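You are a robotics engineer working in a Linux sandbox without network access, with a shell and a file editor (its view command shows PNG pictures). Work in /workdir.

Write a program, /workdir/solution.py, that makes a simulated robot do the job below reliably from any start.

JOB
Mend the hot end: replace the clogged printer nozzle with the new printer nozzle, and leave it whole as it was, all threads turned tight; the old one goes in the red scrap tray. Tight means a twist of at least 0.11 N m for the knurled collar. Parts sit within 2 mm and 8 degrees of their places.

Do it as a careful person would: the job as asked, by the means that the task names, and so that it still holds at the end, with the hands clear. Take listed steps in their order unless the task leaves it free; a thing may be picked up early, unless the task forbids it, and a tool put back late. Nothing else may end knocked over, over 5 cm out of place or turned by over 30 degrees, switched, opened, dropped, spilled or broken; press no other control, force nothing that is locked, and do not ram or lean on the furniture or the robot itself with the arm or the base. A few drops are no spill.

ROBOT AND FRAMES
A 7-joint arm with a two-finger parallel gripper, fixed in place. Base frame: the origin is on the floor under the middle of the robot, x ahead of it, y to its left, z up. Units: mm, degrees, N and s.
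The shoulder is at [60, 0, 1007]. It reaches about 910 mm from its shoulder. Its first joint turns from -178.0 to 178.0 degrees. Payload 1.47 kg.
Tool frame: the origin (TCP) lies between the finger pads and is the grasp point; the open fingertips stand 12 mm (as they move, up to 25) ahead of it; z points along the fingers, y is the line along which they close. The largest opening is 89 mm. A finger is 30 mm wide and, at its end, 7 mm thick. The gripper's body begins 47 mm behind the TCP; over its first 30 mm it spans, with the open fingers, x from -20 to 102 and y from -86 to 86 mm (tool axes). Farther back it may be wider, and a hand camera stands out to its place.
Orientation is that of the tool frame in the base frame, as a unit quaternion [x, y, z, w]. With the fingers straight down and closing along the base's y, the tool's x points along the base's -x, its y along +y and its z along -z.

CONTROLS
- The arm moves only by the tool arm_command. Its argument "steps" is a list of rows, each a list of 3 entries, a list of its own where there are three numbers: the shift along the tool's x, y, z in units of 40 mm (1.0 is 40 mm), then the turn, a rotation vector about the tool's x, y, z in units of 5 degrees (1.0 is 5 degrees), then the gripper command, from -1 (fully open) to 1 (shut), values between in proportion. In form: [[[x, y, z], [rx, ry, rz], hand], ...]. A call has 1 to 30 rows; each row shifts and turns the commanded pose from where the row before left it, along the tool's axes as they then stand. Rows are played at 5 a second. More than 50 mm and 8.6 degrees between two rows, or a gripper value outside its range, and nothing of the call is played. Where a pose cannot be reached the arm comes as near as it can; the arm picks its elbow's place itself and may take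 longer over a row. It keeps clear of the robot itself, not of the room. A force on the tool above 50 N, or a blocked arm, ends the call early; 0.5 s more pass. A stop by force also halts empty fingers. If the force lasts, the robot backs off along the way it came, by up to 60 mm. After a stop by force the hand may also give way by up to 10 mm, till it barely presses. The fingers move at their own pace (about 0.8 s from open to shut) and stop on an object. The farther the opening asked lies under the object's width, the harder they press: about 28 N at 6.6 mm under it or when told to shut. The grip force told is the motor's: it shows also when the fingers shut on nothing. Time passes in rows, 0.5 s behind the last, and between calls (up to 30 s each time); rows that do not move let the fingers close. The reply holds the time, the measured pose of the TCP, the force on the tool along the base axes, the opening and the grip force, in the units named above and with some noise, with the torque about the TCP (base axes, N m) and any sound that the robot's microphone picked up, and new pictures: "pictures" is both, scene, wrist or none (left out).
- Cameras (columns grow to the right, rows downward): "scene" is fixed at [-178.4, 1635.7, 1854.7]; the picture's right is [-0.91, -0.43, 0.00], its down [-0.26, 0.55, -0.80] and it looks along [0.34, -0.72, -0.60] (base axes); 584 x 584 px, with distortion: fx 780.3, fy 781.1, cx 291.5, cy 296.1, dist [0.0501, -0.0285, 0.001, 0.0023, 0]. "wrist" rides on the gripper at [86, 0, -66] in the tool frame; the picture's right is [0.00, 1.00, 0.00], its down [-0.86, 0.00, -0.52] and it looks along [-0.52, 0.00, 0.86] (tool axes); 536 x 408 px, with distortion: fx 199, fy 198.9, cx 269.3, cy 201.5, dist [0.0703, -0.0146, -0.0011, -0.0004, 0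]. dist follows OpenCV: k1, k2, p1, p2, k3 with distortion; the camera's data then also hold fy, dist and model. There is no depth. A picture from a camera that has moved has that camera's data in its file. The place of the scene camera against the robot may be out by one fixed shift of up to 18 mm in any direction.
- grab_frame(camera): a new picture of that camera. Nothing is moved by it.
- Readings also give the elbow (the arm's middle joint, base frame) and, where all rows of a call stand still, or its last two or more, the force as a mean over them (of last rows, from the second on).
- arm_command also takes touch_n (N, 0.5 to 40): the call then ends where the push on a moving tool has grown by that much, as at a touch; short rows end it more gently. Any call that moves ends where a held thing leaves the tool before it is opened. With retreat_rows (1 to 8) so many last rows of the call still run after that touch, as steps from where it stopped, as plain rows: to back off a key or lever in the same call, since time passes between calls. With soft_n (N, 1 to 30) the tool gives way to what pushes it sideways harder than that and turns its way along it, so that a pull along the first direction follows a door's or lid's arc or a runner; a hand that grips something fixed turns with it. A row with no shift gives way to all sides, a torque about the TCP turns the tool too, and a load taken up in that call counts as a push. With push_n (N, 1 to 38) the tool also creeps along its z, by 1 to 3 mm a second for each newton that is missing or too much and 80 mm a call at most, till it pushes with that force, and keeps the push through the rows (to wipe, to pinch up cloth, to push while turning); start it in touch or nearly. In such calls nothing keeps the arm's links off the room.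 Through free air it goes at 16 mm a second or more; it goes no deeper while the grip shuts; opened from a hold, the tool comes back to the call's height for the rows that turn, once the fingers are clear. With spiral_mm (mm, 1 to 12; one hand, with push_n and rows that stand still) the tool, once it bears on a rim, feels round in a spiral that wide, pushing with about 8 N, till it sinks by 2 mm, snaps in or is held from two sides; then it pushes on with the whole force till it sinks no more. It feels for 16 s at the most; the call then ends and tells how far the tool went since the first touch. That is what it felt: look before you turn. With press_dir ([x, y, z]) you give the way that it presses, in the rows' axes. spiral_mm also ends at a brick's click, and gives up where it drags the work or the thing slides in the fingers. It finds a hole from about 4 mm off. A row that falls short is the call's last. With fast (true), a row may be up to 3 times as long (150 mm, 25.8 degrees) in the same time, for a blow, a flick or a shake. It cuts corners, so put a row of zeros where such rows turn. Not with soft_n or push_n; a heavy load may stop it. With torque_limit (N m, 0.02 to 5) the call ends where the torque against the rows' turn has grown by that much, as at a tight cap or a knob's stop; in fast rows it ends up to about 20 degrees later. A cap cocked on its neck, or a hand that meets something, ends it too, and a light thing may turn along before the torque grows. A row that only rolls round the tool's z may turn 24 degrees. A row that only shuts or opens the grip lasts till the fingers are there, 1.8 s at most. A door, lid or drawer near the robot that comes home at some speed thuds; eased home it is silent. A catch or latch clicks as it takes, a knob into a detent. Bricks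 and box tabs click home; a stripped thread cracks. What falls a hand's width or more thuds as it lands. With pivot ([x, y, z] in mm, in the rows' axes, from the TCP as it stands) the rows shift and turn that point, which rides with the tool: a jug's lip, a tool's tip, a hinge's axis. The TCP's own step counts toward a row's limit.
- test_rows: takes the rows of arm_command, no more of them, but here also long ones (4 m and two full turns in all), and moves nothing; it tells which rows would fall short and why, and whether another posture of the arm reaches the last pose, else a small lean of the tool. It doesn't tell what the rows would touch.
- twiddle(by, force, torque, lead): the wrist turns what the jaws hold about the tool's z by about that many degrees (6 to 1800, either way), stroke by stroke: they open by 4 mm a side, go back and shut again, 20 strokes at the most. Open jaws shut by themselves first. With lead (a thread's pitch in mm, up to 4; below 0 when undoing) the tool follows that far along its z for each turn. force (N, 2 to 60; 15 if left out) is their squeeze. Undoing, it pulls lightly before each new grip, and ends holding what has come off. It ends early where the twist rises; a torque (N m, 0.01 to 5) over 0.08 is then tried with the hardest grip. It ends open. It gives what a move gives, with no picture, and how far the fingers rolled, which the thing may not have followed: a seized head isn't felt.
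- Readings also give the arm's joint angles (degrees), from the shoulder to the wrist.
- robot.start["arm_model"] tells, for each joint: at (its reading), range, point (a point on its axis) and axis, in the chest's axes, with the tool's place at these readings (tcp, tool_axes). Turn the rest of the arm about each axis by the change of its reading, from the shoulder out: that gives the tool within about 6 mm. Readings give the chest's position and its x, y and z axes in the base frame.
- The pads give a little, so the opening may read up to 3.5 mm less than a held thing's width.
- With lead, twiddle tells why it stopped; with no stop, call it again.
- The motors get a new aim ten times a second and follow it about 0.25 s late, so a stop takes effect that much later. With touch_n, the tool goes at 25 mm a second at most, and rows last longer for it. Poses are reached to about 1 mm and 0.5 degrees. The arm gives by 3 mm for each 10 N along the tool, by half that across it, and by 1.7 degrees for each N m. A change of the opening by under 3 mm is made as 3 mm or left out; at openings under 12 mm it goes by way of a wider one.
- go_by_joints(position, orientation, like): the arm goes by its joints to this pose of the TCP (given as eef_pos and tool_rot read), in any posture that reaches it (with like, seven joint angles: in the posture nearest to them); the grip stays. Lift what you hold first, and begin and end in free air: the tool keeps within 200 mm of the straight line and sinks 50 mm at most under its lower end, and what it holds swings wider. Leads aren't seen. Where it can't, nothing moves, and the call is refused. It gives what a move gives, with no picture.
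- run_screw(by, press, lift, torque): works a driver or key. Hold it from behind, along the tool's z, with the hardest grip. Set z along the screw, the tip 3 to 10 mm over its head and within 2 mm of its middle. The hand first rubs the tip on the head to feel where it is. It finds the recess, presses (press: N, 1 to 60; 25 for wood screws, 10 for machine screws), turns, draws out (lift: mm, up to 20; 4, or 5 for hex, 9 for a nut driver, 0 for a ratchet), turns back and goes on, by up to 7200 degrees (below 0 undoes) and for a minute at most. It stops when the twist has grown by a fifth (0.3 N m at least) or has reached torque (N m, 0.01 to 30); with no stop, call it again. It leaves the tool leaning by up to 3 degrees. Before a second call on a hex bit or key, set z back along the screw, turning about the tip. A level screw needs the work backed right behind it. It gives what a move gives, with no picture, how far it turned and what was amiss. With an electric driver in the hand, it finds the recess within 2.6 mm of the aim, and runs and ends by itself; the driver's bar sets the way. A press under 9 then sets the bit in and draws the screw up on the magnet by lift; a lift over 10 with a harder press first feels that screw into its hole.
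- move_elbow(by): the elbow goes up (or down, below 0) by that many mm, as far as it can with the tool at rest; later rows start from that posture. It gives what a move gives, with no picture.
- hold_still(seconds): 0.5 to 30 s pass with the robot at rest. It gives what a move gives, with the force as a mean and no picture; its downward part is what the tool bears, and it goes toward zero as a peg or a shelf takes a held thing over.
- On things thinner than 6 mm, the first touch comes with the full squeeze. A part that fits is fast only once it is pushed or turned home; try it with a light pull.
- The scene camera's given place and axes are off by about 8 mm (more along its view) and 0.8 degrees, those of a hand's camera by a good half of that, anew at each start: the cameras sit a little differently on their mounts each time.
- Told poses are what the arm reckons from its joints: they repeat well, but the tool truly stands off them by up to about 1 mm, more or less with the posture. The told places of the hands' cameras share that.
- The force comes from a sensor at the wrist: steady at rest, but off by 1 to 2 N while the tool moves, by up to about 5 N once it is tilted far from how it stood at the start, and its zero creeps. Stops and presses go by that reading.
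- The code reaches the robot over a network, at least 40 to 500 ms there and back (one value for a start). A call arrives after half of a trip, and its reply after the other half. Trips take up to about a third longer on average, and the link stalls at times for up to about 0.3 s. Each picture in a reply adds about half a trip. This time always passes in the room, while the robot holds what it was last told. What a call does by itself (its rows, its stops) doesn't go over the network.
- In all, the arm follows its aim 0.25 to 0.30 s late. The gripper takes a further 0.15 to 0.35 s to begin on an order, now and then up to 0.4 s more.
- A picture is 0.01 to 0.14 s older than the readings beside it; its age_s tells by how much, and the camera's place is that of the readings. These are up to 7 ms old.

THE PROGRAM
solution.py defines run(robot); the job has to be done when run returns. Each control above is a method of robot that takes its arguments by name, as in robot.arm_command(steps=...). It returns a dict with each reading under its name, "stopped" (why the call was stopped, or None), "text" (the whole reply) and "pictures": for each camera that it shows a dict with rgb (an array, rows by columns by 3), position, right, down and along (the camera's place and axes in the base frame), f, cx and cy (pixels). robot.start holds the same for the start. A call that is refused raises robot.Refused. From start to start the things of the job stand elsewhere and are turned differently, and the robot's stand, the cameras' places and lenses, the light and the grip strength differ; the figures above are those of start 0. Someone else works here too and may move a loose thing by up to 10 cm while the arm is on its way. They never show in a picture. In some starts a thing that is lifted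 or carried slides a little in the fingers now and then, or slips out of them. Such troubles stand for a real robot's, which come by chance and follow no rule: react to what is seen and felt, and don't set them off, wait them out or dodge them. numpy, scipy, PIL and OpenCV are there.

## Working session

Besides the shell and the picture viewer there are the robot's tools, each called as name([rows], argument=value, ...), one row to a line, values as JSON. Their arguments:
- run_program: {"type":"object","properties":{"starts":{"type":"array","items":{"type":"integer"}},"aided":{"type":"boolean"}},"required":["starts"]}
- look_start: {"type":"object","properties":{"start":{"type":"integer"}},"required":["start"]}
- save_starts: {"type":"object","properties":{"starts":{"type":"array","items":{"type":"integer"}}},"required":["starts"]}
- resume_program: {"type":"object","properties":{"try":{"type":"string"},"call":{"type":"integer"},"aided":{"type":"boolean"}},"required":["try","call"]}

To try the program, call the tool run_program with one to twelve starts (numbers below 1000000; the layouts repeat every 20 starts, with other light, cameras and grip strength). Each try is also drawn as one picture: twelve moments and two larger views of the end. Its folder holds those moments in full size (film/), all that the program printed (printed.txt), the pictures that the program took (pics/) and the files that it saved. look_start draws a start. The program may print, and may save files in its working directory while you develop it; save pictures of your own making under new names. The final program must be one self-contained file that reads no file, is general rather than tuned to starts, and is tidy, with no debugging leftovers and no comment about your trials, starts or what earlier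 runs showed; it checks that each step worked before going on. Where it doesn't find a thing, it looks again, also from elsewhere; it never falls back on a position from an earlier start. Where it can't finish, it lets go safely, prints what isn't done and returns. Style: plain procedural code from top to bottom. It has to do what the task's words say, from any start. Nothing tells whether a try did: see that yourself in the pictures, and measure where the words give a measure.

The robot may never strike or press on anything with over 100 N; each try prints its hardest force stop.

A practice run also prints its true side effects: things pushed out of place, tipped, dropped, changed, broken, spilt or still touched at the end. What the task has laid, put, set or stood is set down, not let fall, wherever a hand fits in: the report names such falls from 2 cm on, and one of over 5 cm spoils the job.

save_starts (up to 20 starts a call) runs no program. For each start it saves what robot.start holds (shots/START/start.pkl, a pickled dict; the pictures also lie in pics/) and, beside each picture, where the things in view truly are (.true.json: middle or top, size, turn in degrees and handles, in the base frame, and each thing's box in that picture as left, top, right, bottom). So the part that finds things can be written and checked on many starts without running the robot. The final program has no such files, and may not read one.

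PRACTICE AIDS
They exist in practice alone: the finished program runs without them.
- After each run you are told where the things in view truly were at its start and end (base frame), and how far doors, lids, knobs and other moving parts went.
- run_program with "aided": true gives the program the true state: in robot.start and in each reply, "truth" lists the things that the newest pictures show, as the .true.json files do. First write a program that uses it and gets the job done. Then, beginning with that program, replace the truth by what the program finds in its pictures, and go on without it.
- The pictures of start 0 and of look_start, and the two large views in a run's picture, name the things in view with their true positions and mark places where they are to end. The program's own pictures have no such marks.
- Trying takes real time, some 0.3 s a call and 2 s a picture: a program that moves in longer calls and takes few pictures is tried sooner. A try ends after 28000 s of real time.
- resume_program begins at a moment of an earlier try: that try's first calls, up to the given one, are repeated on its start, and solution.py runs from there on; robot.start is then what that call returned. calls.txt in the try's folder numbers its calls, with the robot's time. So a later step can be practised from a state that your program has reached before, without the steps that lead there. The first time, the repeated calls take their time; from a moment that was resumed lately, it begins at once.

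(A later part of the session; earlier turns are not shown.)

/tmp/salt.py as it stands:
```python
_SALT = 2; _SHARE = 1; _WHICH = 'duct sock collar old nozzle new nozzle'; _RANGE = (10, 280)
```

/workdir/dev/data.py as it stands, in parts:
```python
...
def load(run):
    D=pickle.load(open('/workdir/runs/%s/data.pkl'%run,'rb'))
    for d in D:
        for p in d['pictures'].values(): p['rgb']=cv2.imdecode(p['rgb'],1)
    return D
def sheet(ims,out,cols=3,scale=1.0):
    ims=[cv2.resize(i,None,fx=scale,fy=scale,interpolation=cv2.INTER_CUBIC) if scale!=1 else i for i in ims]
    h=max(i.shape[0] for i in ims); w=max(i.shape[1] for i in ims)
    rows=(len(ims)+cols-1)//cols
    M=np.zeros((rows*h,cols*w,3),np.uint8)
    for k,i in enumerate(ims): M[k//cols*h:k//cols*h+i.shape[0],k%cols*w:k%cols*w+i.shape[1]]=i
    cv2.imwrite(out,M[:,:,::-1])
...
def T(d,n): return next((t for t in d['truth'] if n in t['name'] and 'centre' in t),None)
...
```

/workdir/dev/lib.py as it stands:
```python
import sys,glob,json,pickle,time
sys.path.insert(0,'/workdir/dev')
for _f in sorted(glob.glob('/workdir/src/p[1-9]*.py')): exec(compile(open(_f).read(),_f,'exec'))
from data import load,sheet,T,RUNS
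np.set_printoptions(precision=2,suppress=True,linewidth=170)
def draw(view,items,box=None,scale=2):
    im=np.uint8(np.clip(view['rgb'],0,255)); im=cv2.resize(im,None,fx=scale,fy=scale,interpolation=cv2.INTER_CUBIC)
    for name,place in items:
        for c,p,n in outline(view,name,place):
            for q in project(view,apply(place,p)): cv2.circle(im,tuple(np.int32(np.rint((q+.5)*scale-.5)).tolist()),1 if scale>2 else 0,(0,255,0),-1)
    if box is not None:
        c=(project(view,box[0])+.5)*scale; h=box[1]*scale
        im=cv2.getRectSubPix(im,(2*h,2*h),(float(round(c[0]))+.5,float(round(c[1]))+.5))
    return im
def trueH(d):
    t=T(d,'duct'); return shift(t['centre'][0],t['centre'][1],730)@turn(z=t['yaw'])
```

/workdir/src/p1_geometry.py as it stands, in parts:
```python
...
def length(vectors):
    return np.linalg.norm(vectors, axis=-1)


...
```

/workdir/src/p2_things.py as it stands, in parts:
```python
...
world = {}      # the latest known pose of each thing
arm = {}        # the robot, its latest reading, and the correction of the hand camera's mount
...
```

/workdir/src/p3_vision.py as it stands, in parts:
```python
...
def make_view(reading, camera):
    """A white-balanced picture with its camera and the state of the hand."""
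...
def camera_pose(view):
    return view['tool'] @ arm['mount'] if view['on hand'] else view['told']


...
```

```bash
cd /workdir; cat > dev/brief.sh <<'E'
#!/bin/bash
for r in "$@"; do echo "== $r"; grep 'DROP\|LOCATED\|Trying\|Not done\|mended\|Error\|TEST\|may not\|take .*tilt [1-9][0-9]' /workdir/runs/$r/log.txt | sed 's/array//g; s/np.float64//g; s/Trying to [^:]*:/!/; s/[][().,]//g; s/  */ /g; s/LOCATED/L/' | awk '{k=$0; sub(/^ *[0-9]+ /,"",k); if (prev ~ /DROP/ && k ~ /slipped/) {prev=k; next}; prev=k; if (seen[k]++<2) print}' | cut -c1-110; done
E
dev/brief.sh 018_start{2,5,9,11,13}
```

```text
== 018_start2
 64 L new nozzle -71 63 28 6 true -72 62 25 0
 87 DROP duct 44 -17 105
 112 L duct 105 -97 15 59 true 105 -98 15 59
 141 DROP sock 0 -72 105
 166 L sock -44 -114 14 180 true -44 -115 13 180
 290 DROP collar 74 0 105
 316 L collar 121 3 5 1 true 121 2 5 0
 347 DROP old nozzle 47 -4 84
 462 L old nozzle None true 15 39 10 106
 462 ! the old nozzle is not to be seen
 599 L old nozzle None true 15 39 10 106
 599 ! the old nozzle is not to be seen
 1129 L old nozzle 14 38 15 74 true 15 39 10 106
 1152 ! the old nozzle can not be taken as it lies
 1152 Not done: put the clogged nozzle in the tray; put in the new nozzle; screw the collar tight; put on the 
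== 018_start5
 70 L new nozzle -94 99 26 0 true -94 98 26 0
 96 DROP duct -130 -50 15
 124 L duct -153 -24 15 59 true -153 -24 16 59
 153 DROP sock 0 -1 105
 160 L sock 0 -0 60 0 true 0 -0 61 0
 306 DROP collar 100 -110 69
 330 L collar 92 -117 6 0 true 92 -116 6 0
 359 DROP old nozzle 117 -15 84
 526 L old nozzle None true 143 -29 18 116
 526 ! the old nozzle is not to be seen
 718 L old nozzle None true 143 -29 18 116
 718 ! the old nozzle is not to be seen
 1404 Not done: put the clogged nozzle in the tray; put in the new nozzle; screw the collar tight; put on the 
== 018_start9
 65 L new nozzle 54 -152 25 1 true 54 -153 25 0
 89 DROP duct 108 -25 105
 113 L duct 55 -54 15 58 true 54 -55 15 59
 140 DROP sock -87 -47 105
 164 L sock -146 -43 17 92 true -147 -45 17 90
 289 DROP collar -50 -120 33
 315 L collar -50 -115 5 1 true -50 -115 5 0
 347 DROP old nozzle -0 0 62
 355 L old nozzle -0 -0 62 0 true -0 -1 62 0
 423 DROP new nozzle 47 -131 79
 527 L new nozzle 87 -130 8 99 true 86 -130 8 98
 537 take new nozzle 279 tilt 99 lean 20 0 25 463 34
 634 L new nozzle 156 -1 8 97 true 156 -0 8 98
 634 take new nozzle 216 tilt 97 lean 00 0 25 463 34
 726 L new nozzle 157 -1 7 97 true 156 0 7 97
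 726 take new nozzle 217 tilt 97 lean 10 0 25 463 34
 818 L new nozzle 158 -1 7 97 true 157 1 7 97
 818 take new nozzle 218 tilt 97 lean 10 0 25 463 34
 925 L new nozzle 157 -1 6 97 true 155 1 7 97
 925 ! the new nozzle can not be taken as it lies
 982 L new nozzle 157 -0 6 96 true 155 1 7 97
 1000 take new nozzle 279 tilt 96 lean 20 0 25 463 34
 1089 L new nozzle 158 -0 6 96 true 157 1 7 97
 1089 take new nozzle 27 tilt 96 lean 20 0 25 463 34
 1150 L new nozzle 157 -0 8 98 true 157 1 8 98
 1150 take new nozzle 217 tilt 98 lean 00 0 25 463 34
 1257 L new nozzle 158 0 7 97 true 158 2 7 97
 1257 take new nozzle 223 tilt 97 lean 00 0 25 463 34
 1351 L new nozzle 158 -0 6 97 true 156 2 7 97
 1351 ! the new nozzle can not be taken as it lies
 1376 L new nozzle 157 -0 8 97 true 156 2 7 97
 1393 take new nozzle 217 tilt 97 lean 00 0 25 463 34
 1483 L new nozzle 158 4 6 97 true 157 5 8 98
 1483 take new nozzle 26 tilt 97 lean 00 0 25 463 34
 1545 L new nozzle 156 1 8 98 true 156 2 8 98
 1545 take new nozzle 219 tilt 98 lean 00 0 25 463 34
 1604 L new nozzle 160 -4 8 97 true 160 -2 8 98
 1604 take new nozzle 216 tilt 97 lean 00 0 25 463 34
 1662 L new nozzle 157 12 8 98 true 157 13 7 97
 1688 L new nozzle 157 11 8 97 true 157 13 7 97
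 1704 take new nozzle 22 tilt 97 lean 10 0 25 463 34
 1811 L new nozzle 159 1 5 96 true 158 3 7 97
 1811 take new nozzle 297 tilt 96 lean 20 0 25 463 34
 1873 L new nozzle 158 -1 7 96 true 158 1 7 97
 1873 take new nozzle 221 tilt 96 lean 10 0 25 463 34
 1978 L new nozzle 159 -0 6 96 true 158 1 8 98
 1978 take new nozzle 262 tilt 96 lean 20 0 25 463 34
 2041 L new nozzle 156 6 8 97 true 157 8 8 98
 2064 L new nozzle 156 6 8 96 true 157 8 8 98
 2081 take new nozzle 221 tilt 96 lean 10 0 25 463 34
 2140 L new nozzle 158 0 9 98 true 158 3 8 98
 2140 take new nozzle 218 tilt 98 lean 10 0 25 463 34
 2169 ! the fingers did not close on the new nozzle
 2169 Not done: put in the new nozzle; screw the collar tight; put on the sock; press on the duct; see that th
== 018_start11
 64 L new nozzle -89 39 25 0 true -89 38 26 0
 90 DROP duct -22 -8 105
 177 L duct None true 15 193 19 59
 177 ! the duct is not to be seen
 260 L duct None true 15 193 19 59
 260 ! the duct is not to be seen
 512 Not done: take off the duct; take off the sock; unscrew the collar; put the clogged nozzle in the tray; p
== 018_start13
 58 L new nozzle -155 -5 26 0 true -154 -5 26 0
 107 DROP sock 120 -80 87
 130 L sock 121 -83 14 1 true 121 -83 14 0
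 260 DROP collar -120 -80 87
 285 L collar -118 -54 6 179 true -118 -55 7 180
 313 DROP old nozzle 145 -10 84
 338 L old nozzle 141 -12 9 98 true 140 -11 9 98
 355 take old nozzle 223 tilt 98 lean 00 0 25 463 34
 381 DROP old nozzle 267 -14 59
 558 L old nozzle -155 -5 25 1 true 199 -21 21 127
 571 ! the old nozzle can not be taken as it lies
 741 L old nozzle 199 -21 21 127 true 199 -21 21 127
 778 DROP new nozzle -88 -3 80
 804 L new nozzle -83 82 8 96 true -82 82 9 98
 812 ! the new nozzle can not be taken as it lies
 854 L new nozzle -82 82 8 96 true -82 82 9 98
 862 ! the new nozzle can not be taken as it lies
 921 L new nozzle -83 82 9 96 true -82 82 9 98
 1033 L new nozzle -82 82 8 97 true -82 82 9 98
 1097 L new nozzle -83 82 8 96 true -82 82 9 98
 1105 Not done: put in the new nozzle; screw the collar tight; put on the sock; press on the duct; see that th
```

```bash
cd /workdir/dev; cat > u8.py <<'E'
from lib import *
import sys
ims=[]
for r,key,i0 in [('018_start2','clogged',20),('018_start5','clogged',20),('018_start13','clogged',26)]:
    D=load(r); n=0
    last=[T(d,key) for d in D if T(d,key)][-1] if r!='018_start13' else None
    for i,d in enumerate(D):
        t=T(d,key)
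        if not t or t['tilt']<100 or 'look_at' not in d['tag']: continue
        arm['mount']=d['mount']; world.clear(); world.update(d['world']); v=make_view(d,'wrist')
        dist=length(camera_pose(v)[:3,3]-t['centre'])
        if n==0 or dist<215:
            im=draw(v,[],box=(np.array(t['centre'],float),40),scale=4); cv2.putText(im,'%s %d %s d%d'%(r[-7:],i,d['tag'][8:],dist),(3,14),0,.5,(255,255,0),1); ims.append(im); n+=1
        if n==5: break
    ims+= [np.zeros_like(im)]*(5-n)
sheet(ims,'m.png',5)
E
python3 u8.py; for r in 2 5 13; do grep -m6 'inspect old' ../runs/018_start$r/log.txt | cut -c1-150; echo; done
```

```text
  373 inspect old nozzle [ 0.  0. 80.] [(0.35, 98, 9), (0.32, 122, 20), (0.32, 84, 11), (0.29, 156, 22)]
  414 inspect old nozzle [16. 40.  9.] [(0.46, 76, 7), (0.39, 100, 0), (0.37, 100, 2), (0.33, 77, 8)]
  436 inspect old nozzle [ 30. -11.  26.] [(0.33, 96, 8), (0.32, 80, 7), (0.3, 85, 9), (0.28, 82, 3)]
  484 inspect old nozzle [ 0.  0. 80.] [(0.33, 98, 7), (0.31, 80, 12), (0.29, 115, 18), (0.27, 147, 15)]
  508 inspect old nozzle [16. 40.  9.] [(0.44, 76, 7), (0.4, 102, 0), (0.38, 102, 1), (0.34, 78, 8)]
  525 inspect old nozzle [ 30. -11.  26.] [(0.31, 97, 8), (0.31, 80, 9), (0.3, 80, 7), (0.28, 81, 3)]

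  384 inspect old nozzle [-0.  0. 80.] [(0.37, 3, 11), (0.35, 101, 9), (0.33, 98, 8), (0.28, 118, 19)]
  416 inspect old nozzle [ 111. -107.   26.] [(0.33, 140, 11), (0.29, 139, 7), (0.29, 81, 5), (0.29, 3, 1)]
  432 inspect old nozzle [ 173. -221.    7.] [(0.22, 98, 1), (0.2, 81, 2), (0.18, 99, 4), (0.18, 79, 3)]
  453 inspect old nozzle [ 71. -97.  26.] [(0.34, 80, 1), (0.33, 80, 2), (0.29, 2, 4), (0.28, 80, 3)]
  488 inspect old nozzle [-23.  12.  26.] [(0.3, 175, 13), (0.29, 147, 16), (0.25, 80, 5), (0.24, 82, 12)]
  501 inspect old nozzle [-200.  -12.    9.] [(0.3, 80, 7), (0.28, 81, 9), (0.27, 80, 8), (0.22, 93, 1)]

  338 inspect old nozzle [141. -12.   9.] [(0.72, 98, 0), (0.71, 98, 1), (0.64, 97, 7), (0.57, 84, 2)]
  409 inspect old nozzle [-0.  0. 80.] [(0.33, 133, 16), (0.32, 78, 12), (0.31, 143, 13), (0.3, 108, 21)]
  430 inspect old nozzle [-118.  -54.   26.] [(0.53, 1, 1), (0.43, 42, 14), (0.41, 34, 15), (0.4, 16, 10)]
  443 inspect old nozzle [  38. -237.    7.] [(0.21, 97, 1), (0.21, 81, 2), (0.21, 99, 3), (0.2, 79, 4)]
  464 inspect old nozzle [-157. -222.    9.] [(0.18, 80, 1), (0.18, 77, 4), (0.17, 91, 0), (0.15, 98, 3)]
  497 inspect old nozzle [ 30. -10.  26.] [(0.33, 96, 8), (0.32, 81, 12), (0.3, 98, 10), (0.24, 105, 15)]
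```

View /workdir/dev/m.png

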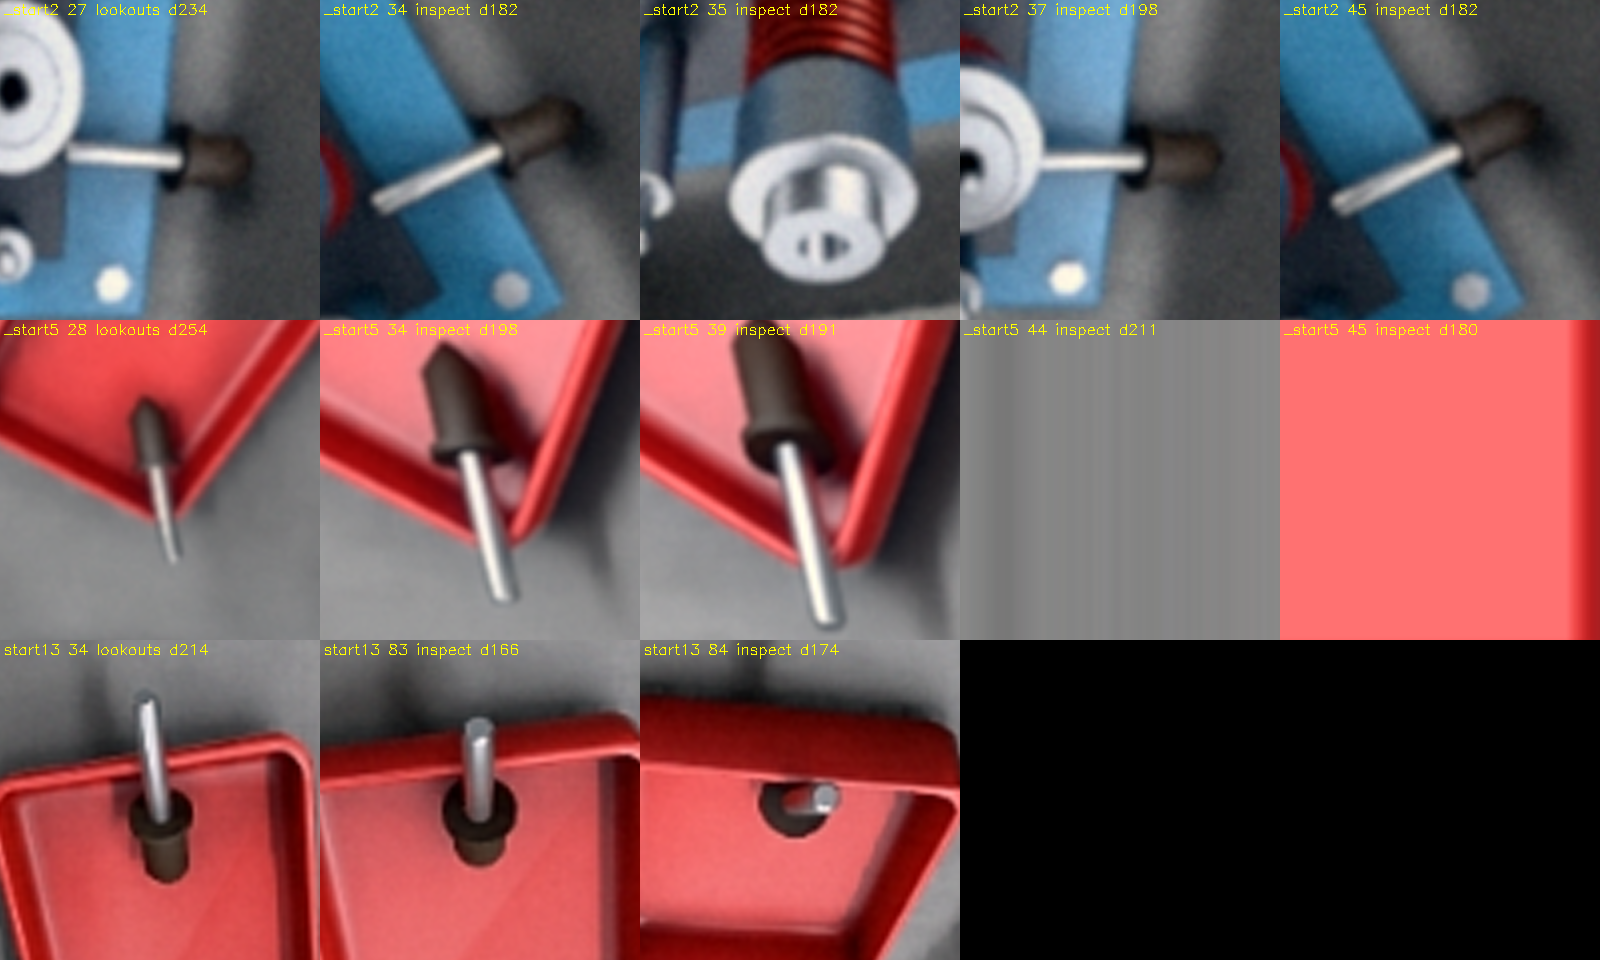

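```bash
cd /workdir; ls; ls src dev; wc -l src/*.py; cat dev/build.sh dev/dbuild.sh
```

```text
dev
pics
runs
shots
solution.py
src
start0
dev:
a.png
aided.py
base.py
brief.sh
build.sh
cal.pkl
cal2.pkl
cal3.npy
calls.sh
data.py
dbuild.sh
devtail.py
dims.py
dims2.py
drops.py
e1.py
e2.py
e3.py
e4.py
e5.py
e6.py
ed.py
exp.sh
io_.py
layout.py
lib.py
log.sh
m.png
m2.png
meas.py
meas2.py
meas3.py
mont.py
overview.py
sc0.png
sc12.png
sc18.png
sc6.png
summ.py
t1.py
t10.py
t2.py
t3.py
t4.py
t5.py
t6.py
t7.py
t8.py
t9.py
u1.py
u2.py
u3.py
u4.py
u5.py
u6.py
u7.py
u8.py
wr0.png
wr18.png
wr9.png

src:
p1_geometry.py
p2_things.py
p3_vision.py
p4_space.py
p5_motion.py
p6_finding.py
p7_handling.py
p8_job.py
   79 src/p1_geometry.py
   76 src/p2_things.py
  288 src/p3_vision.py
  107 src/p4_space.py
  147 src/p5_motion.py
  249 src/p6_finding.py
  219 src/p7_handling.py
  198 src/p8_job.py
 1363 total
#!/bin/bash
# build.sh [extra files]: dev build;  build.sh final: plain
cd /workdir
if [ "$1" = final ]; then cat src/p[1-9]*.py > solution.py; else cat src/p[1-9]*.py dev/devtail.py "$@" > solution.py; fi
python3 -m pyflakes solution.py 2>/dev/null || python3 -c "import ast;ast.parse(open('solution.py').read())"
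#!/bin/bash
# dbuild.sh salt share "names" lo hi
cd /workdir
echo "_SALT = $1; _SHARE = ${2:-1}; _WHICH = '${3:-duct sock collar old nozzle new nozzle}'; _RANGE = (${4:-10}, ${5:-280})" > /tmp/salt.py
dev/build.sh dev/drops.py /tmp/salt.py
```

```bash
cd /workdir; cat src/p1_geometry.py src/p2_things.py src/p3_vision.py
```

```text
"""Replace the clogged nozzle of a printer hot end.

The duct, the sock and the collar come off, the clogged nozzle goes into the scrap tray, the new one
goes in, and the three parts go back on. Things are found by fitting their outlines to the pictures.
Poses are 4 x 4 matrices in the base frame (mm); a thing's origin is the middle of its foot.
"""
import cv2
import numpy as np
from scipy.spatial.transform import Rotation

# ---------------------------------------------------------------- geometry

UP = np.array([0.0, 0.0, 1.0])


def pose(rotation=np.eye(3), point=(0, 0, 0)):
    matrix = np.eye(4)
    matrix[:3, :3], matrix[:3, 3] = rotation, point
    return matrix


def shift(x=0.0, y=0.0, z=0.0):
    return pose(point=(x, y, z))


def turn(x=0.0, y=0.0, z=0.0):
    """Pose turned by a rotation vector given in degrees."""
    return pose(cv2.Rodrigues(np.radians([x, y, z]))[0])


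def pointing_down(heading, lean=0.0):
    """Tool axes with the camera's side opposite the heading; a positive lean lifts that side."""
    return turn(z=heading) @ turn(y=180 + lean)


def apply(matrix, points):
    """Points carried by a pose, or by each of a stack of poses."""
    return np.asarray(points, float) @ np.swapaxes(matrix[..., :3, :3], -1, -2) + (
        matrix[..., None, :3, 3] if matrix.ndim > 2 else matrix[:3, 3])


def inverse(matrix):
    return np.linalg.inv(matrix)


def length(vectors):
    return np.linalg.norm(vectors, axis=-1)


def unit(vectors):
    return vectors / np.maximum(length(vectors), 1e-9)[..., None]


def wrap(degrees):
    return (degrees + 180) % 360 - 180


def bearing(vector):
    return np.degrees(np.arctan2(vector[..., 1], vector[..., 0]))


def angle(a, b):
    return np.degrees(np.arccos(np.clip(np.sum(unit(a) * unit(b), -1), -1, 1)))


def tilt(matrix):
    return angle(matrix[..., :3, 2], UP)


def turned(*profile, x=0.0):
    """Corner points of a convex turned solid, from (height, radius) pairs."""
    a = np.linspace(0, 2 * np.pi, 36, endpoint=False)
    return np.vstack([np.c_[x + r * np.cos(a), r * np.sin(a), np.full(len(a), z)] for z, r in profile])


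def block(xs, ys, zs):
    return np.array([[x, y, z] for x in xs for y in ys for z in zs], float)


# ---------------------------------------------------------------- the things

# Colour contrasts (weights of red, green and blue) and the hue (degrees) and saturation that go with them.
COLOURS = {
    'orange': ((1, 0, -1), (8, 34), (0.22, 1)),
    'blue': ((-0.3, -0.7, 1), (205, 240), (0.33, 1)),
    'sky': ((-1, 0, 1), (186, 214), (0.16, 1)),
    'red': ((1, -1, 0), (-20, 11), (0.28, 1)),
    'brass': ((0.5, 0.5, -1), (31, 62), (0.42, 1)),
    'wood': ((1, 0, -1), (28, 56), (0.16, 0.55)),
    'dark': ((-0.4, -0.3, -0.3), None, None),
    'steel': ((0.33, 0.34, 0.33), None, None),
}

DUCT = [turned((27.8, 24), (34.6, 24)), block((-31, 31), (-7.4, 7.4), (27.8, 34.6)),
        turned((0, 7.5), (34.6, 7.5), x=-31), turned((0, 7.5), (34.6, 7.5), x=31)]
NOZZLE = [turned((30.2, 7.9), (32.2, 7.9)), turned((32.2, 5.4), (46.1, 5.4), (52.3, 1.2))]
STEM = [turned((0, 2.7), (30.2, 2.7))]
PLATE = [block((-54.8, 54.8), (-40, 40), (1.5, 7.1))]
CORE = [turned((8, 14), (58, 14)), turned((58, 9), (66, 9)),
        turned((8, 6), (60, 6), x=-31), turned((8, 6), (60, 6), x=31)]
TRAY_WALLS = [block((-50, 50), (-40, 40), (0, 4)), block((-50, -47), (-40, 40), (0, 22)), block((47, 50), (-40, 40), (0, 22)),
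              block((-50, 50), (-40, -37), (0, 22)), block((-50, 50), (37, 40), (0, 22))]
SEAT = {'duct': 50.0, 'sock': 46.0, 'collar': 59.0, 'old nozzle': 36.0, 'new nozzle': 36.0}
LAYER = {'duct': 3, 'sock': 2, 'collar': 1, 'old nozzle': 0, 'new nozzle': 0}

# Each thing is a list of (colour, convex solids); earlier entries hide later ones.
SHAPES = {
    'hot end': [('orange', [solid + (0, 0, SEAT['duct']) for solid in DUCT]),
                (None, CORE + [turned((46, 18), (75, 18))]), ('sky', PLATE)],
    'mount': [(None, CORE), ('sky', PLATE)],
    'duct': [('orange', DUCT)],
    'sock': [('blue', [turned((0, 17.9), (28.3, 17.9))])],
    'collar': [('steel', [turned((0, 13.7), (12.8, 13.7))])],
    'old nozzle': [('dark', NOZZLE), ('steel', STEM)],
    'new nozzle': [('brass', NOZZLE), ('steel', STEM)],
    'tray': [('red', [block((-49.2, 49.2), (-39.5, 39.5), (0, 22))])],
    'stand': [('wood', [block((-55, 55), (-32, 32), (0, 6)), block((-45, 45), (-16, 16), (6, 36))])],
    'open fingers': [(None, [block((-17, 17), (side * 43.4, side * 58.4), (-35, -11)) for side in (-1, 1)]),
                     ('dark', [block((-13.7, 15.5), (side * 44.4, side * 51.9), (-15, 10.3)) for side in (-1, 1)])],
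}
# Circles on the end faces, which tell top from bottom: height, radius and the way the face looks.
RINGS = {'collar': [(12.8, 6.4, 1), (12.8, 13.6, 1), (0, 9.0, -1), (0, 13.6, -1)],
         'sock': [(28.3, 6.9, 1), (0, 14.5, -1)]}
# Tilts (degrees) at which a thing rests on a flat surface.
RESTS = {'duct': (0, 59, 180), 'sock': (0, 90, 180), 'collar': (0, 90, 180),
         'old nozzle': (0, 80, 98), 'new nozzle': (0, 80, 98)}

USUAL_BENCH_HEIGHT = 730.0      # only a first guess; the height is measured

world = {}      # the latest known pose of each thing
arm = {}        # the robot, its latest reading, and the correction of the hand camera's mount


def corners(name):
    return np.vstack([solid for _, solids in SHAPES[name] for solid in solids])


def middle(name):
    return np.array([0, 0, corners(name)[:, 2].max() / 2])


def fingertip(gap):
    """How far the fingertips stand ahead of the TCP at an opening."""
    return np.sqrt(55 ** 2 - (gap / 2 - 9) ** 2) - 30


def hand_boxes(gap):
    """Fingers, links and body as (low corner, high corner) in the tool frame."""
    y, z = gap / 2, fingertip(gap)
    side = [((-15, y, z - 22), (15, y + 7, z)), ((-15, y, z - 45), (15, y + 14, z - 22)),
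            ((-19, min(y, 16), -70), (19, y + 36, z - 45))]
    other = [((lo[0], -hi[1], lo[2]), (hi[0], -lo[1], hi[2])) for lo, hi in side]
    return np.array(side + other + [((-38, -60, -150), (38, 60, -60))], float)


# ---------------------------------------------------------------- pictures

def tool_pose(reading):
    return pose(Rotation.from_quat(reading['tool_rot']).as_matrix(), reading['eef_pos'])


def make_view(reading, camera):
    """A white-balanced picture with its camera and the state of the hand."""
    picture = reading['pictures'][camera]
    rgb = picture['rgb'].astype(np.float32)
    sample = rgb[::4, ::4].reshape(-1, 3)
    level = sample.mean(1)
    sample = sample[(level > 50) & (level < 220) & (np.ptp(sample, axis=1) < 0.35 * level)]
    if len(sample) > 100:
        rgb /= np.median(sample / sample.mean(1, keepdims=True), axis=0)
    axes = np.array([picture['right'], picture['down'], picture['along']], float).T
    return {'rgb': rgb, 'on hand': camera == 'wrist', 'tool': tool_pose(reading), 'gap': reading['finger_gap'],
            'told': pose(Rotation.from_matrix(axes).as_matrix(), picture['position']),
            'focal': np.array([picture['f'], picture.get('fy', picture['f'])]),
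            'centre': np.array([picture['cx'], picture['cy']]),
            'dist': np.array(picture.get('dist', np.zeros(5)), float), 'slopes': {}}


def camera_pose(view):
    return view['tool'] @ arm['mount'] if view['on hand'] else view['told']


def project(view, points):
    """Pixels of points; those far outside the field of view are pulled in to just outside it."""
    camera = camera_pose(view)
    local = (points - camera[:3, 3]) @ camera[:3, :3]
    flat = local[..., :2] / np.maximum(local[..., 2:], 1.0)
    flat = flat / np.maximum(length(flat) / 1.9, 1)[..., None]
    x, y = flat[..., 0], flat[..., 1]
    k1, k2, p1, p2, k3 = view['dist']
    r2 = x * x + y * y
    radial = 1 + r2 * (k1 + r2 * (k2 + r2 * k3))
    bent = np.stack([x * radial + 2 * p1 * x * y + p2 * (r2 + 2 * x * x),
                     y * radial + p1 * (r2 + 2 * y * y) + 2 * p2 * x * y], -1)
    return bent * view['focal'] + view['centre']


def point_at_height(view, pixel, height):
    """Where a pixel's ray meets a level plane, or None."""
    bent = ((pixel - view['centre']) / view['focal']).reshape(1, 1, 2)
    camera = camera_pose(view)
    ray = camera[:3, :3] @ np.r_[cv2.undistortPoints(bent, np.eye(3), view['dist']).ravel(), 1]
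    return camera[:3, 3] + ray * (height - camera[2, 3]) / ray[2] if ray[2] < -0.2 else None


def in_sight(view, points, margin=1.5):
    """Which points lie in the picture and are not behind the hand."""
    pixels = project(view, points)
    seen = np.all((pixels > 3) & (pixels < np.array(view['rgb'].shape[1::-1]) - 4), axis=1)
    if view['on hand']:
        to_tool = inverse(view['tool'])
        eye = apply(to_tool, camera_pose(view)[:3, 3])
        rays = (apply(to_tool, points) - eye)[:, None] + 1e-9
        boxes = hand_boxes(view['gap'])
        a, b = (boxes[:, 0] - margin - eye) / rays, (boxes[:, 1] + margin - eye) / rays
        enter, leave = np.minimum(a, b).max(-1), np.maximum(a, b).min(-1)
        seen &= ~np.any((enter < leave) & (enter < 1) & (leave > 0), axis=1)
    return seen


def slopes(view, colour):
    """Gradient of a colour contrast over the picture."""
    if colour not in view['slopes']:
        contrast = cv2.GaussianBlur(view['rgb'] @ np.float32(COLOURS[colour][0]), (0, 0), 0.7)
        view['slopes'][colour] = np.dstack([cv2.Scharr(contrast, -1, 1, 0), cv2.Scharr(contrast, -1, 0, 1)]) / 32
    return view['slopes'][colour]


def likeness(rgb, colour, size):
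    """Where a top view looks like a thing of a colour and a size (pixels).

    Colourless parts are told by edges that run in all directions on the plain bench.
    """
    hue, saturation, value = cv2.split(cv2.cvtColor(rgb, cv2.COLOR_RGB2HSV))
    _, hues, saturations = COLOURS[colour]
    if hues:
        mask = (((hue - hues[0]) % 360 < hues[1] - hues[0]) & (saturation >= saturations[0])
                & (saturation <= saturations[1]) & (saturation * value > 22))
        near, around = (cv2.GaussianBlur(np.float32(mask), (0, 0), sigma) for sigma in (size / 3, size))
        return near - around
    plain = cv2.erode(np.uint8(saturation * value < 45), np.ones((5, 5)))
    dx, dy = (cv2.Scharr(np.log(value + 25), -1, *order) * plain / 32 for order in ((1, 0), (0, 1)))
    xx, xy, yy = (cv2.GaussianBlur(product, (0, 0), size / 3) for product in (dx * dx, dx * dy, dy * dy))
    return 3 * np.sqrt(np.maximum((xx + yy) / 2 - np.hypot((xx - yy) / 2, xy), 0))


# ---------------------------------------------------------------- outlines

def border(view, solid, place):
    """Points about 1.5 pixels apart on a convex solid's silhouette, with their outward normals."""
    pixels = project(view, apply(place, solid))
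    hull = cv2.convexHull(np.float32(pixels), returnPoints=False)[:, 0]
    ahead = np.roll(hull, -1)
    sides = np.maximum(length(pixels[ahead] - pixels[hull]), 1e-6)
    ends = np.cumsum(sides)
    along = np.linspace(0, ends[-1], int(np.clip(ends[-1] / 1.5, 4, 200)), endpoint=False)
    side = np.searchsorted(ends, along, 'right')
    step = solid[ahead[side]] - solid[hull[side]]
    points = solid[ahead[side]] - step * ((ends[side] - along) / sides[side])[:, None]
    tangent = unit(project(view, apply(place, points + 0.01 * step)) - project(view, apply(place, points)))
    return points, tangent[:, ::-1] * (1, -1)


def outline(view, name, place):
    """The visible outline of a thing as a list of (colour, points in the thing's frame, normals)."""
    covered = np.zeros(view['rgb'].shape[:2], np.uint8)
    limit = np.array(covered.shape[::-1]) - 1
    curves = []
    for colour, solids in SHAPES[name]:
        borders = [border(view, solid, place) for solid in solids]
        traces = [project(view, apply(place, points)) for points, _ in borders]
        for trace in traces:
            cv2.fillPoly(covered, [np.int32(trace * 8)], 1, shift=3)
        points, normals = (np.vstack(column) for column in zip(*borders))
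        outside = np.clip(np.int32(np.rint(np.vstack(traces) + 1.7 * normals)), 0, limit)
        free = covered[outside[:, 1], outside[:, 0]] == 0
        if colour:
            curves.append((colour, points[free], normals[free]))
    eye = apply(inverse(place), camera_pose(view)[:3, 3])
    for height, radius, facing in RINGS.get(name, ()):
        if unit(eye - (0, 0, height))[2] * facing > 0.25:
            curves.append(('steel', *border(view, turned((height, radius)), place)))
    if name == 'open fingers':
        return curves
    seen = [in_sight(view, apply(place, points)) for _, points, _ in curves]
    return [(colour, points[ok], normals[ok]) for (colour, points, normals), ok in zip(curves, seen) if ok.any()]


def edge_strength(view, colour, pixels, normals):
    """How strongly the contrast falls along the normals, counting only edges that run the right way."""
    slope = cv2.remap(slopes(view, colour), np.float32(pixels), None, cv2.INTER_CUBIC)
    fall = -np.sum(slope * normals[:, None], -1)
    fall = np.abs(fall) if colour == 'steel' else np.maximum(fall, 0)
    return fall * (fall / np.maximum(length(slope), 1e-3)) ** 4


def find_edges(view, name, place, reach):
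    """Outline points, their normals, the pixels of the edges near them, and the edges' weights."""
    found = [(np.zeros((0, 3)), np.zeros((0, 2)), np.zeros((0, 2)), np.zeros(0))]
    offsets = np.arange(-reach, reach + 0.1, 0.25)
    for colour, points, normals in outline(view, name, place):
        pixels = project(view, apply(place, points))
        strength = edge_strength(view, colour, pixels[:, None] + offsets[:, None] * normals[:, None], normals)
        peaks = np.zeros_like(strength)
        peaks[:, 1:-1] = strength[:, 1:-1] * (strength[:, 1:-1] >= np.maximum(strength[:, 2:], strength[:, :-2]))
        best = np.argmax(peaks / (1 + (offsets / reach) ** 2), axis=1)
        weights = np.clip((peaks[np.arange(len(best)), best] - 2) / 4, 0, 1)
        found.append((points, normals, pixels + offsets[best, None] * normals, weights))
    return [np.concatenate(column) for column in zip(*found)]


def support(view, name, place):
    """The share of a thing's visible outline that the picture bears out, all directions counting alike."""
    points, normals, edges, weights = find_edges(view, name, place, 2.0)
    miss = np.sum((project(view, apply(place, points)) - edges) * normals, -1)
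    direction = np.int32(np.rint(bearing(normals) / 30)) % 12
    shares = 1 / (np.bincount(direction, minlength=12)[direction] + len(points) / 12)
    return np.sum(shares * weights * np.exp(-(miss / 1.2) ** 4)) / max(shares.sum(), 1e-9) * min(len(points) / 25, 1)


def fit(name, guess, views, play, reaches=(6, 3, 2, 2), axes=np.eye(4), calibrate=False):
    """Move a pose onto the edges in the views.

    play holds the expected shifts (mm) and turns (degrees) along the given axes. With calibrate, the
    hand camera's mount is fitted as well, except along the tool, which views from above don't show.
    """
    pivot = pose(axes[:3, :3], apply(guess, middle(name)))
    relative, mount = inverse(pivot) @ guess, arm['mount']
    scale = np.r_[play, (6, 6, 0, 1, 1, 1) if calibrate else ()]
    free = np.flatnonzero(scale)

    def placed(x):
        change = x * scale
        if calibrate:
            arm['mount'] = shift(*change[6:9]) @ mount @ turn(*change[9:])
        return pivot @ shift(*change[:3]) @ turn(*change[3:6]) @ relative

    def misses(x):
        place = placed(x)
        return np.concatenate([np.sum((project(view, apply(place, points)) - edges) * normals, -1)
                               for view, (points, normals, edges, _) in zip(views, found)])

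    x = np.zeros(len(scale))
    for reach in reaches:
        found = [find_edges(view, name, placed(x), reach) for view in views]
        strengths = np.concatenate([edges[3] for edges in found])
        miss = misses(x)
        jacobian = np.array([(misses(x + 1e-3 * step) - miss) / 1e-3 for step in np.eye(len(x))[free]]).T
        change = np.zeros(len(free))
        for _ in range(6):
            weights = strengths / (1 + ((miss + jacobian @ change) / (0.25 * reach)) ** 2)
            normal = jacobian.T * weights
            change = -np.linalg.solve(normal @ jacobian + np.eye(len(free)), normal @ miss + x[free])
        x[free] += change
    return placed(x)


def slide(view, name, place, reach):
    """Shift a pose on the level by up to reach pixels to where its outline matches best: (score, pose)."""
    step = max(1.0, reach / 14)
    span = np.arange(-reach, reach + 0.1, step)
    shifts = np.stack(np.meshgrid(span, span), -1).reshape(-1, 2)
    total, count = np.zeros(len(shifts)), 0
    for colour, points, normals in outline(view, name, place):
        pixels = project(view, apply(place, points[::2]))
        strength = edge_strength(view, colour, pixels[:, None] + shifts, normals[::2])
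        total += np.sum(strength / (strength + 4), axis=0)
        count += len(pixels)
    centre = apply(place, middle(name))
    moved = point_at_height(view, project(view, centre) + shifts[np.argmax(total)], centre[2])
    if moved is None:
        return 0.0, place
    return total.max() / max(count, 8), shift(*(moved - centre)) @ place


def resting_poses(name):
    """The ways a thing can rest on the level z = 0, with its coloured part over the origin."""
    poses = []
    for lean in RESTS.get(name, (0,)):
        round_way = lean in (0, 180) and name in SEAT and name != 'duct'
        for heading in (0,) if round_way else range(0, 180 if lean in (0, 180) else 360, 15):
            rest = turn(z=heading) @ turn(x=lean)
            centre = apply(rest, np.vstack(SHAPES[name][0][1])).mean(0)
            poses.append(shift(-centre[0], -centre[1], -apply(rest, corners(name))[:, 2].min()) @ rest)
    return poses


def likely_spots(view, colour, solids, area, count):
    """Points of an area (frame, x range, y range) at which a view may show some solids, the best first."""
    frame, xs, ys = area
    low, high = np.vstack(solids).min(0), np.vstack(solids).max(0)
    step = max(1.5, (xs[1] - xs[0]) / 500)
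    size = max(high[1] - low[1], 20) / step
    x, y = np.meshgrid(np.arange(*xs, step), np.arange(*ys, step))
    points = apply(frame, np.dstack([x, y, np.full(x.shape, (low[2] + high[2]) / 2)]))
    top = cv2.remap(view['rgb'], np.float32(project(view, points)), None, cv2.INTER_LINEAR,
                    borderMode=cv2.BORDER_REPLICATE)
    score = likeness(top, colour, size)
    peaks = (score >= cv2.dilate(score, np.ones((int(size), int(size))))) & (score > 0.04)
    spots = points[peaks][np.argsort(-score[peaks])]
    return spots[in_sight(view, spots, margin=4)][:count] if len(spots) else []


def agreement(views, name, place):
    """Mean support in the views that have the thing in sight."""
    probes = apply(place, corners(name)[::3])
    shares = np.array([in_sight(view, probes).mean() for view in views])
    return sum(share * support(view, name, place) for share, view in zip(shares, views)) / max(shares.sum(), 0.8)


def candidates(name, views, area, count=6):
    """Places in an area where the views show a thing at rest, as (agreement, pose), the best first."""
    found = []
    for view in views:
        layers = SHAPES[name][::2]
        for spot in [spot for layer in layers for spot in likely_spots(view, *layer, area, count)]:
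            doubt = 16 if name in SEAT else 30
            reach = max(4.0, doubt * view['focal'][0] / length(spot - camera_pose(view)[:3, 3]))
            tries = [slide(view, name, shift(spot[0], spot[1], area[0][2, 3]) @ rest, reach)
                     for rest in resting_poses(name)]
            for _, place in sorted(tries, key=lambda entry: -entry[0])[:4]:
                place = fit(name, place, views, (10, 10, 0.5, 0, 0, 20), (4, 2, 2))
                found.append((agreement(views, name, place), place))
    return sorted(found, key=lambda entry: -entry[0])


def odd_poses(name, views, centre):
    """Poses at any tilt, such as of a part that leans on something, in which some views show it near a point."""
    eyes = np.array([camera_pose(view)[:3, 3] for view in views])
    tries = []
    for lean in range(0, 181, 20):
        for heading in np.linspace(0, 360, int(1 + 17 * np.sin(np.radians(lean))), endpoint=False):
            for spin in range(0, 180, 20 if name == 'duct' else 180):
                place = shift(*centre) @ turn(z=heading) @ turn(x=lean) @ turn(z=spin) @ shift(*-middle(name))
                scores, places = zip(*(slide(view, name, place, 24) for view in views))
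                rays = unit(apply(np.array(places), [middle(name)])[:, 0] - eyes)
                across = np.eye(3) - rays[:, :, None] * rays[:, None] + 1e-3 * np.eye(3)
                meeting = np.linalg.solve(across.sum(0), np.einsum('nij,nj->i', across, eyes - centre))
                tries.append((sum(scores), shift(*meeting) @ place))
    tries.sort(key=lambda entry: -entry[0])
    return [fit(name, place, views, (8, 8, 8, 15, 15, 15), (8, 6, 4, 3, 2, 2)) for _, place in tries[:10]]
```

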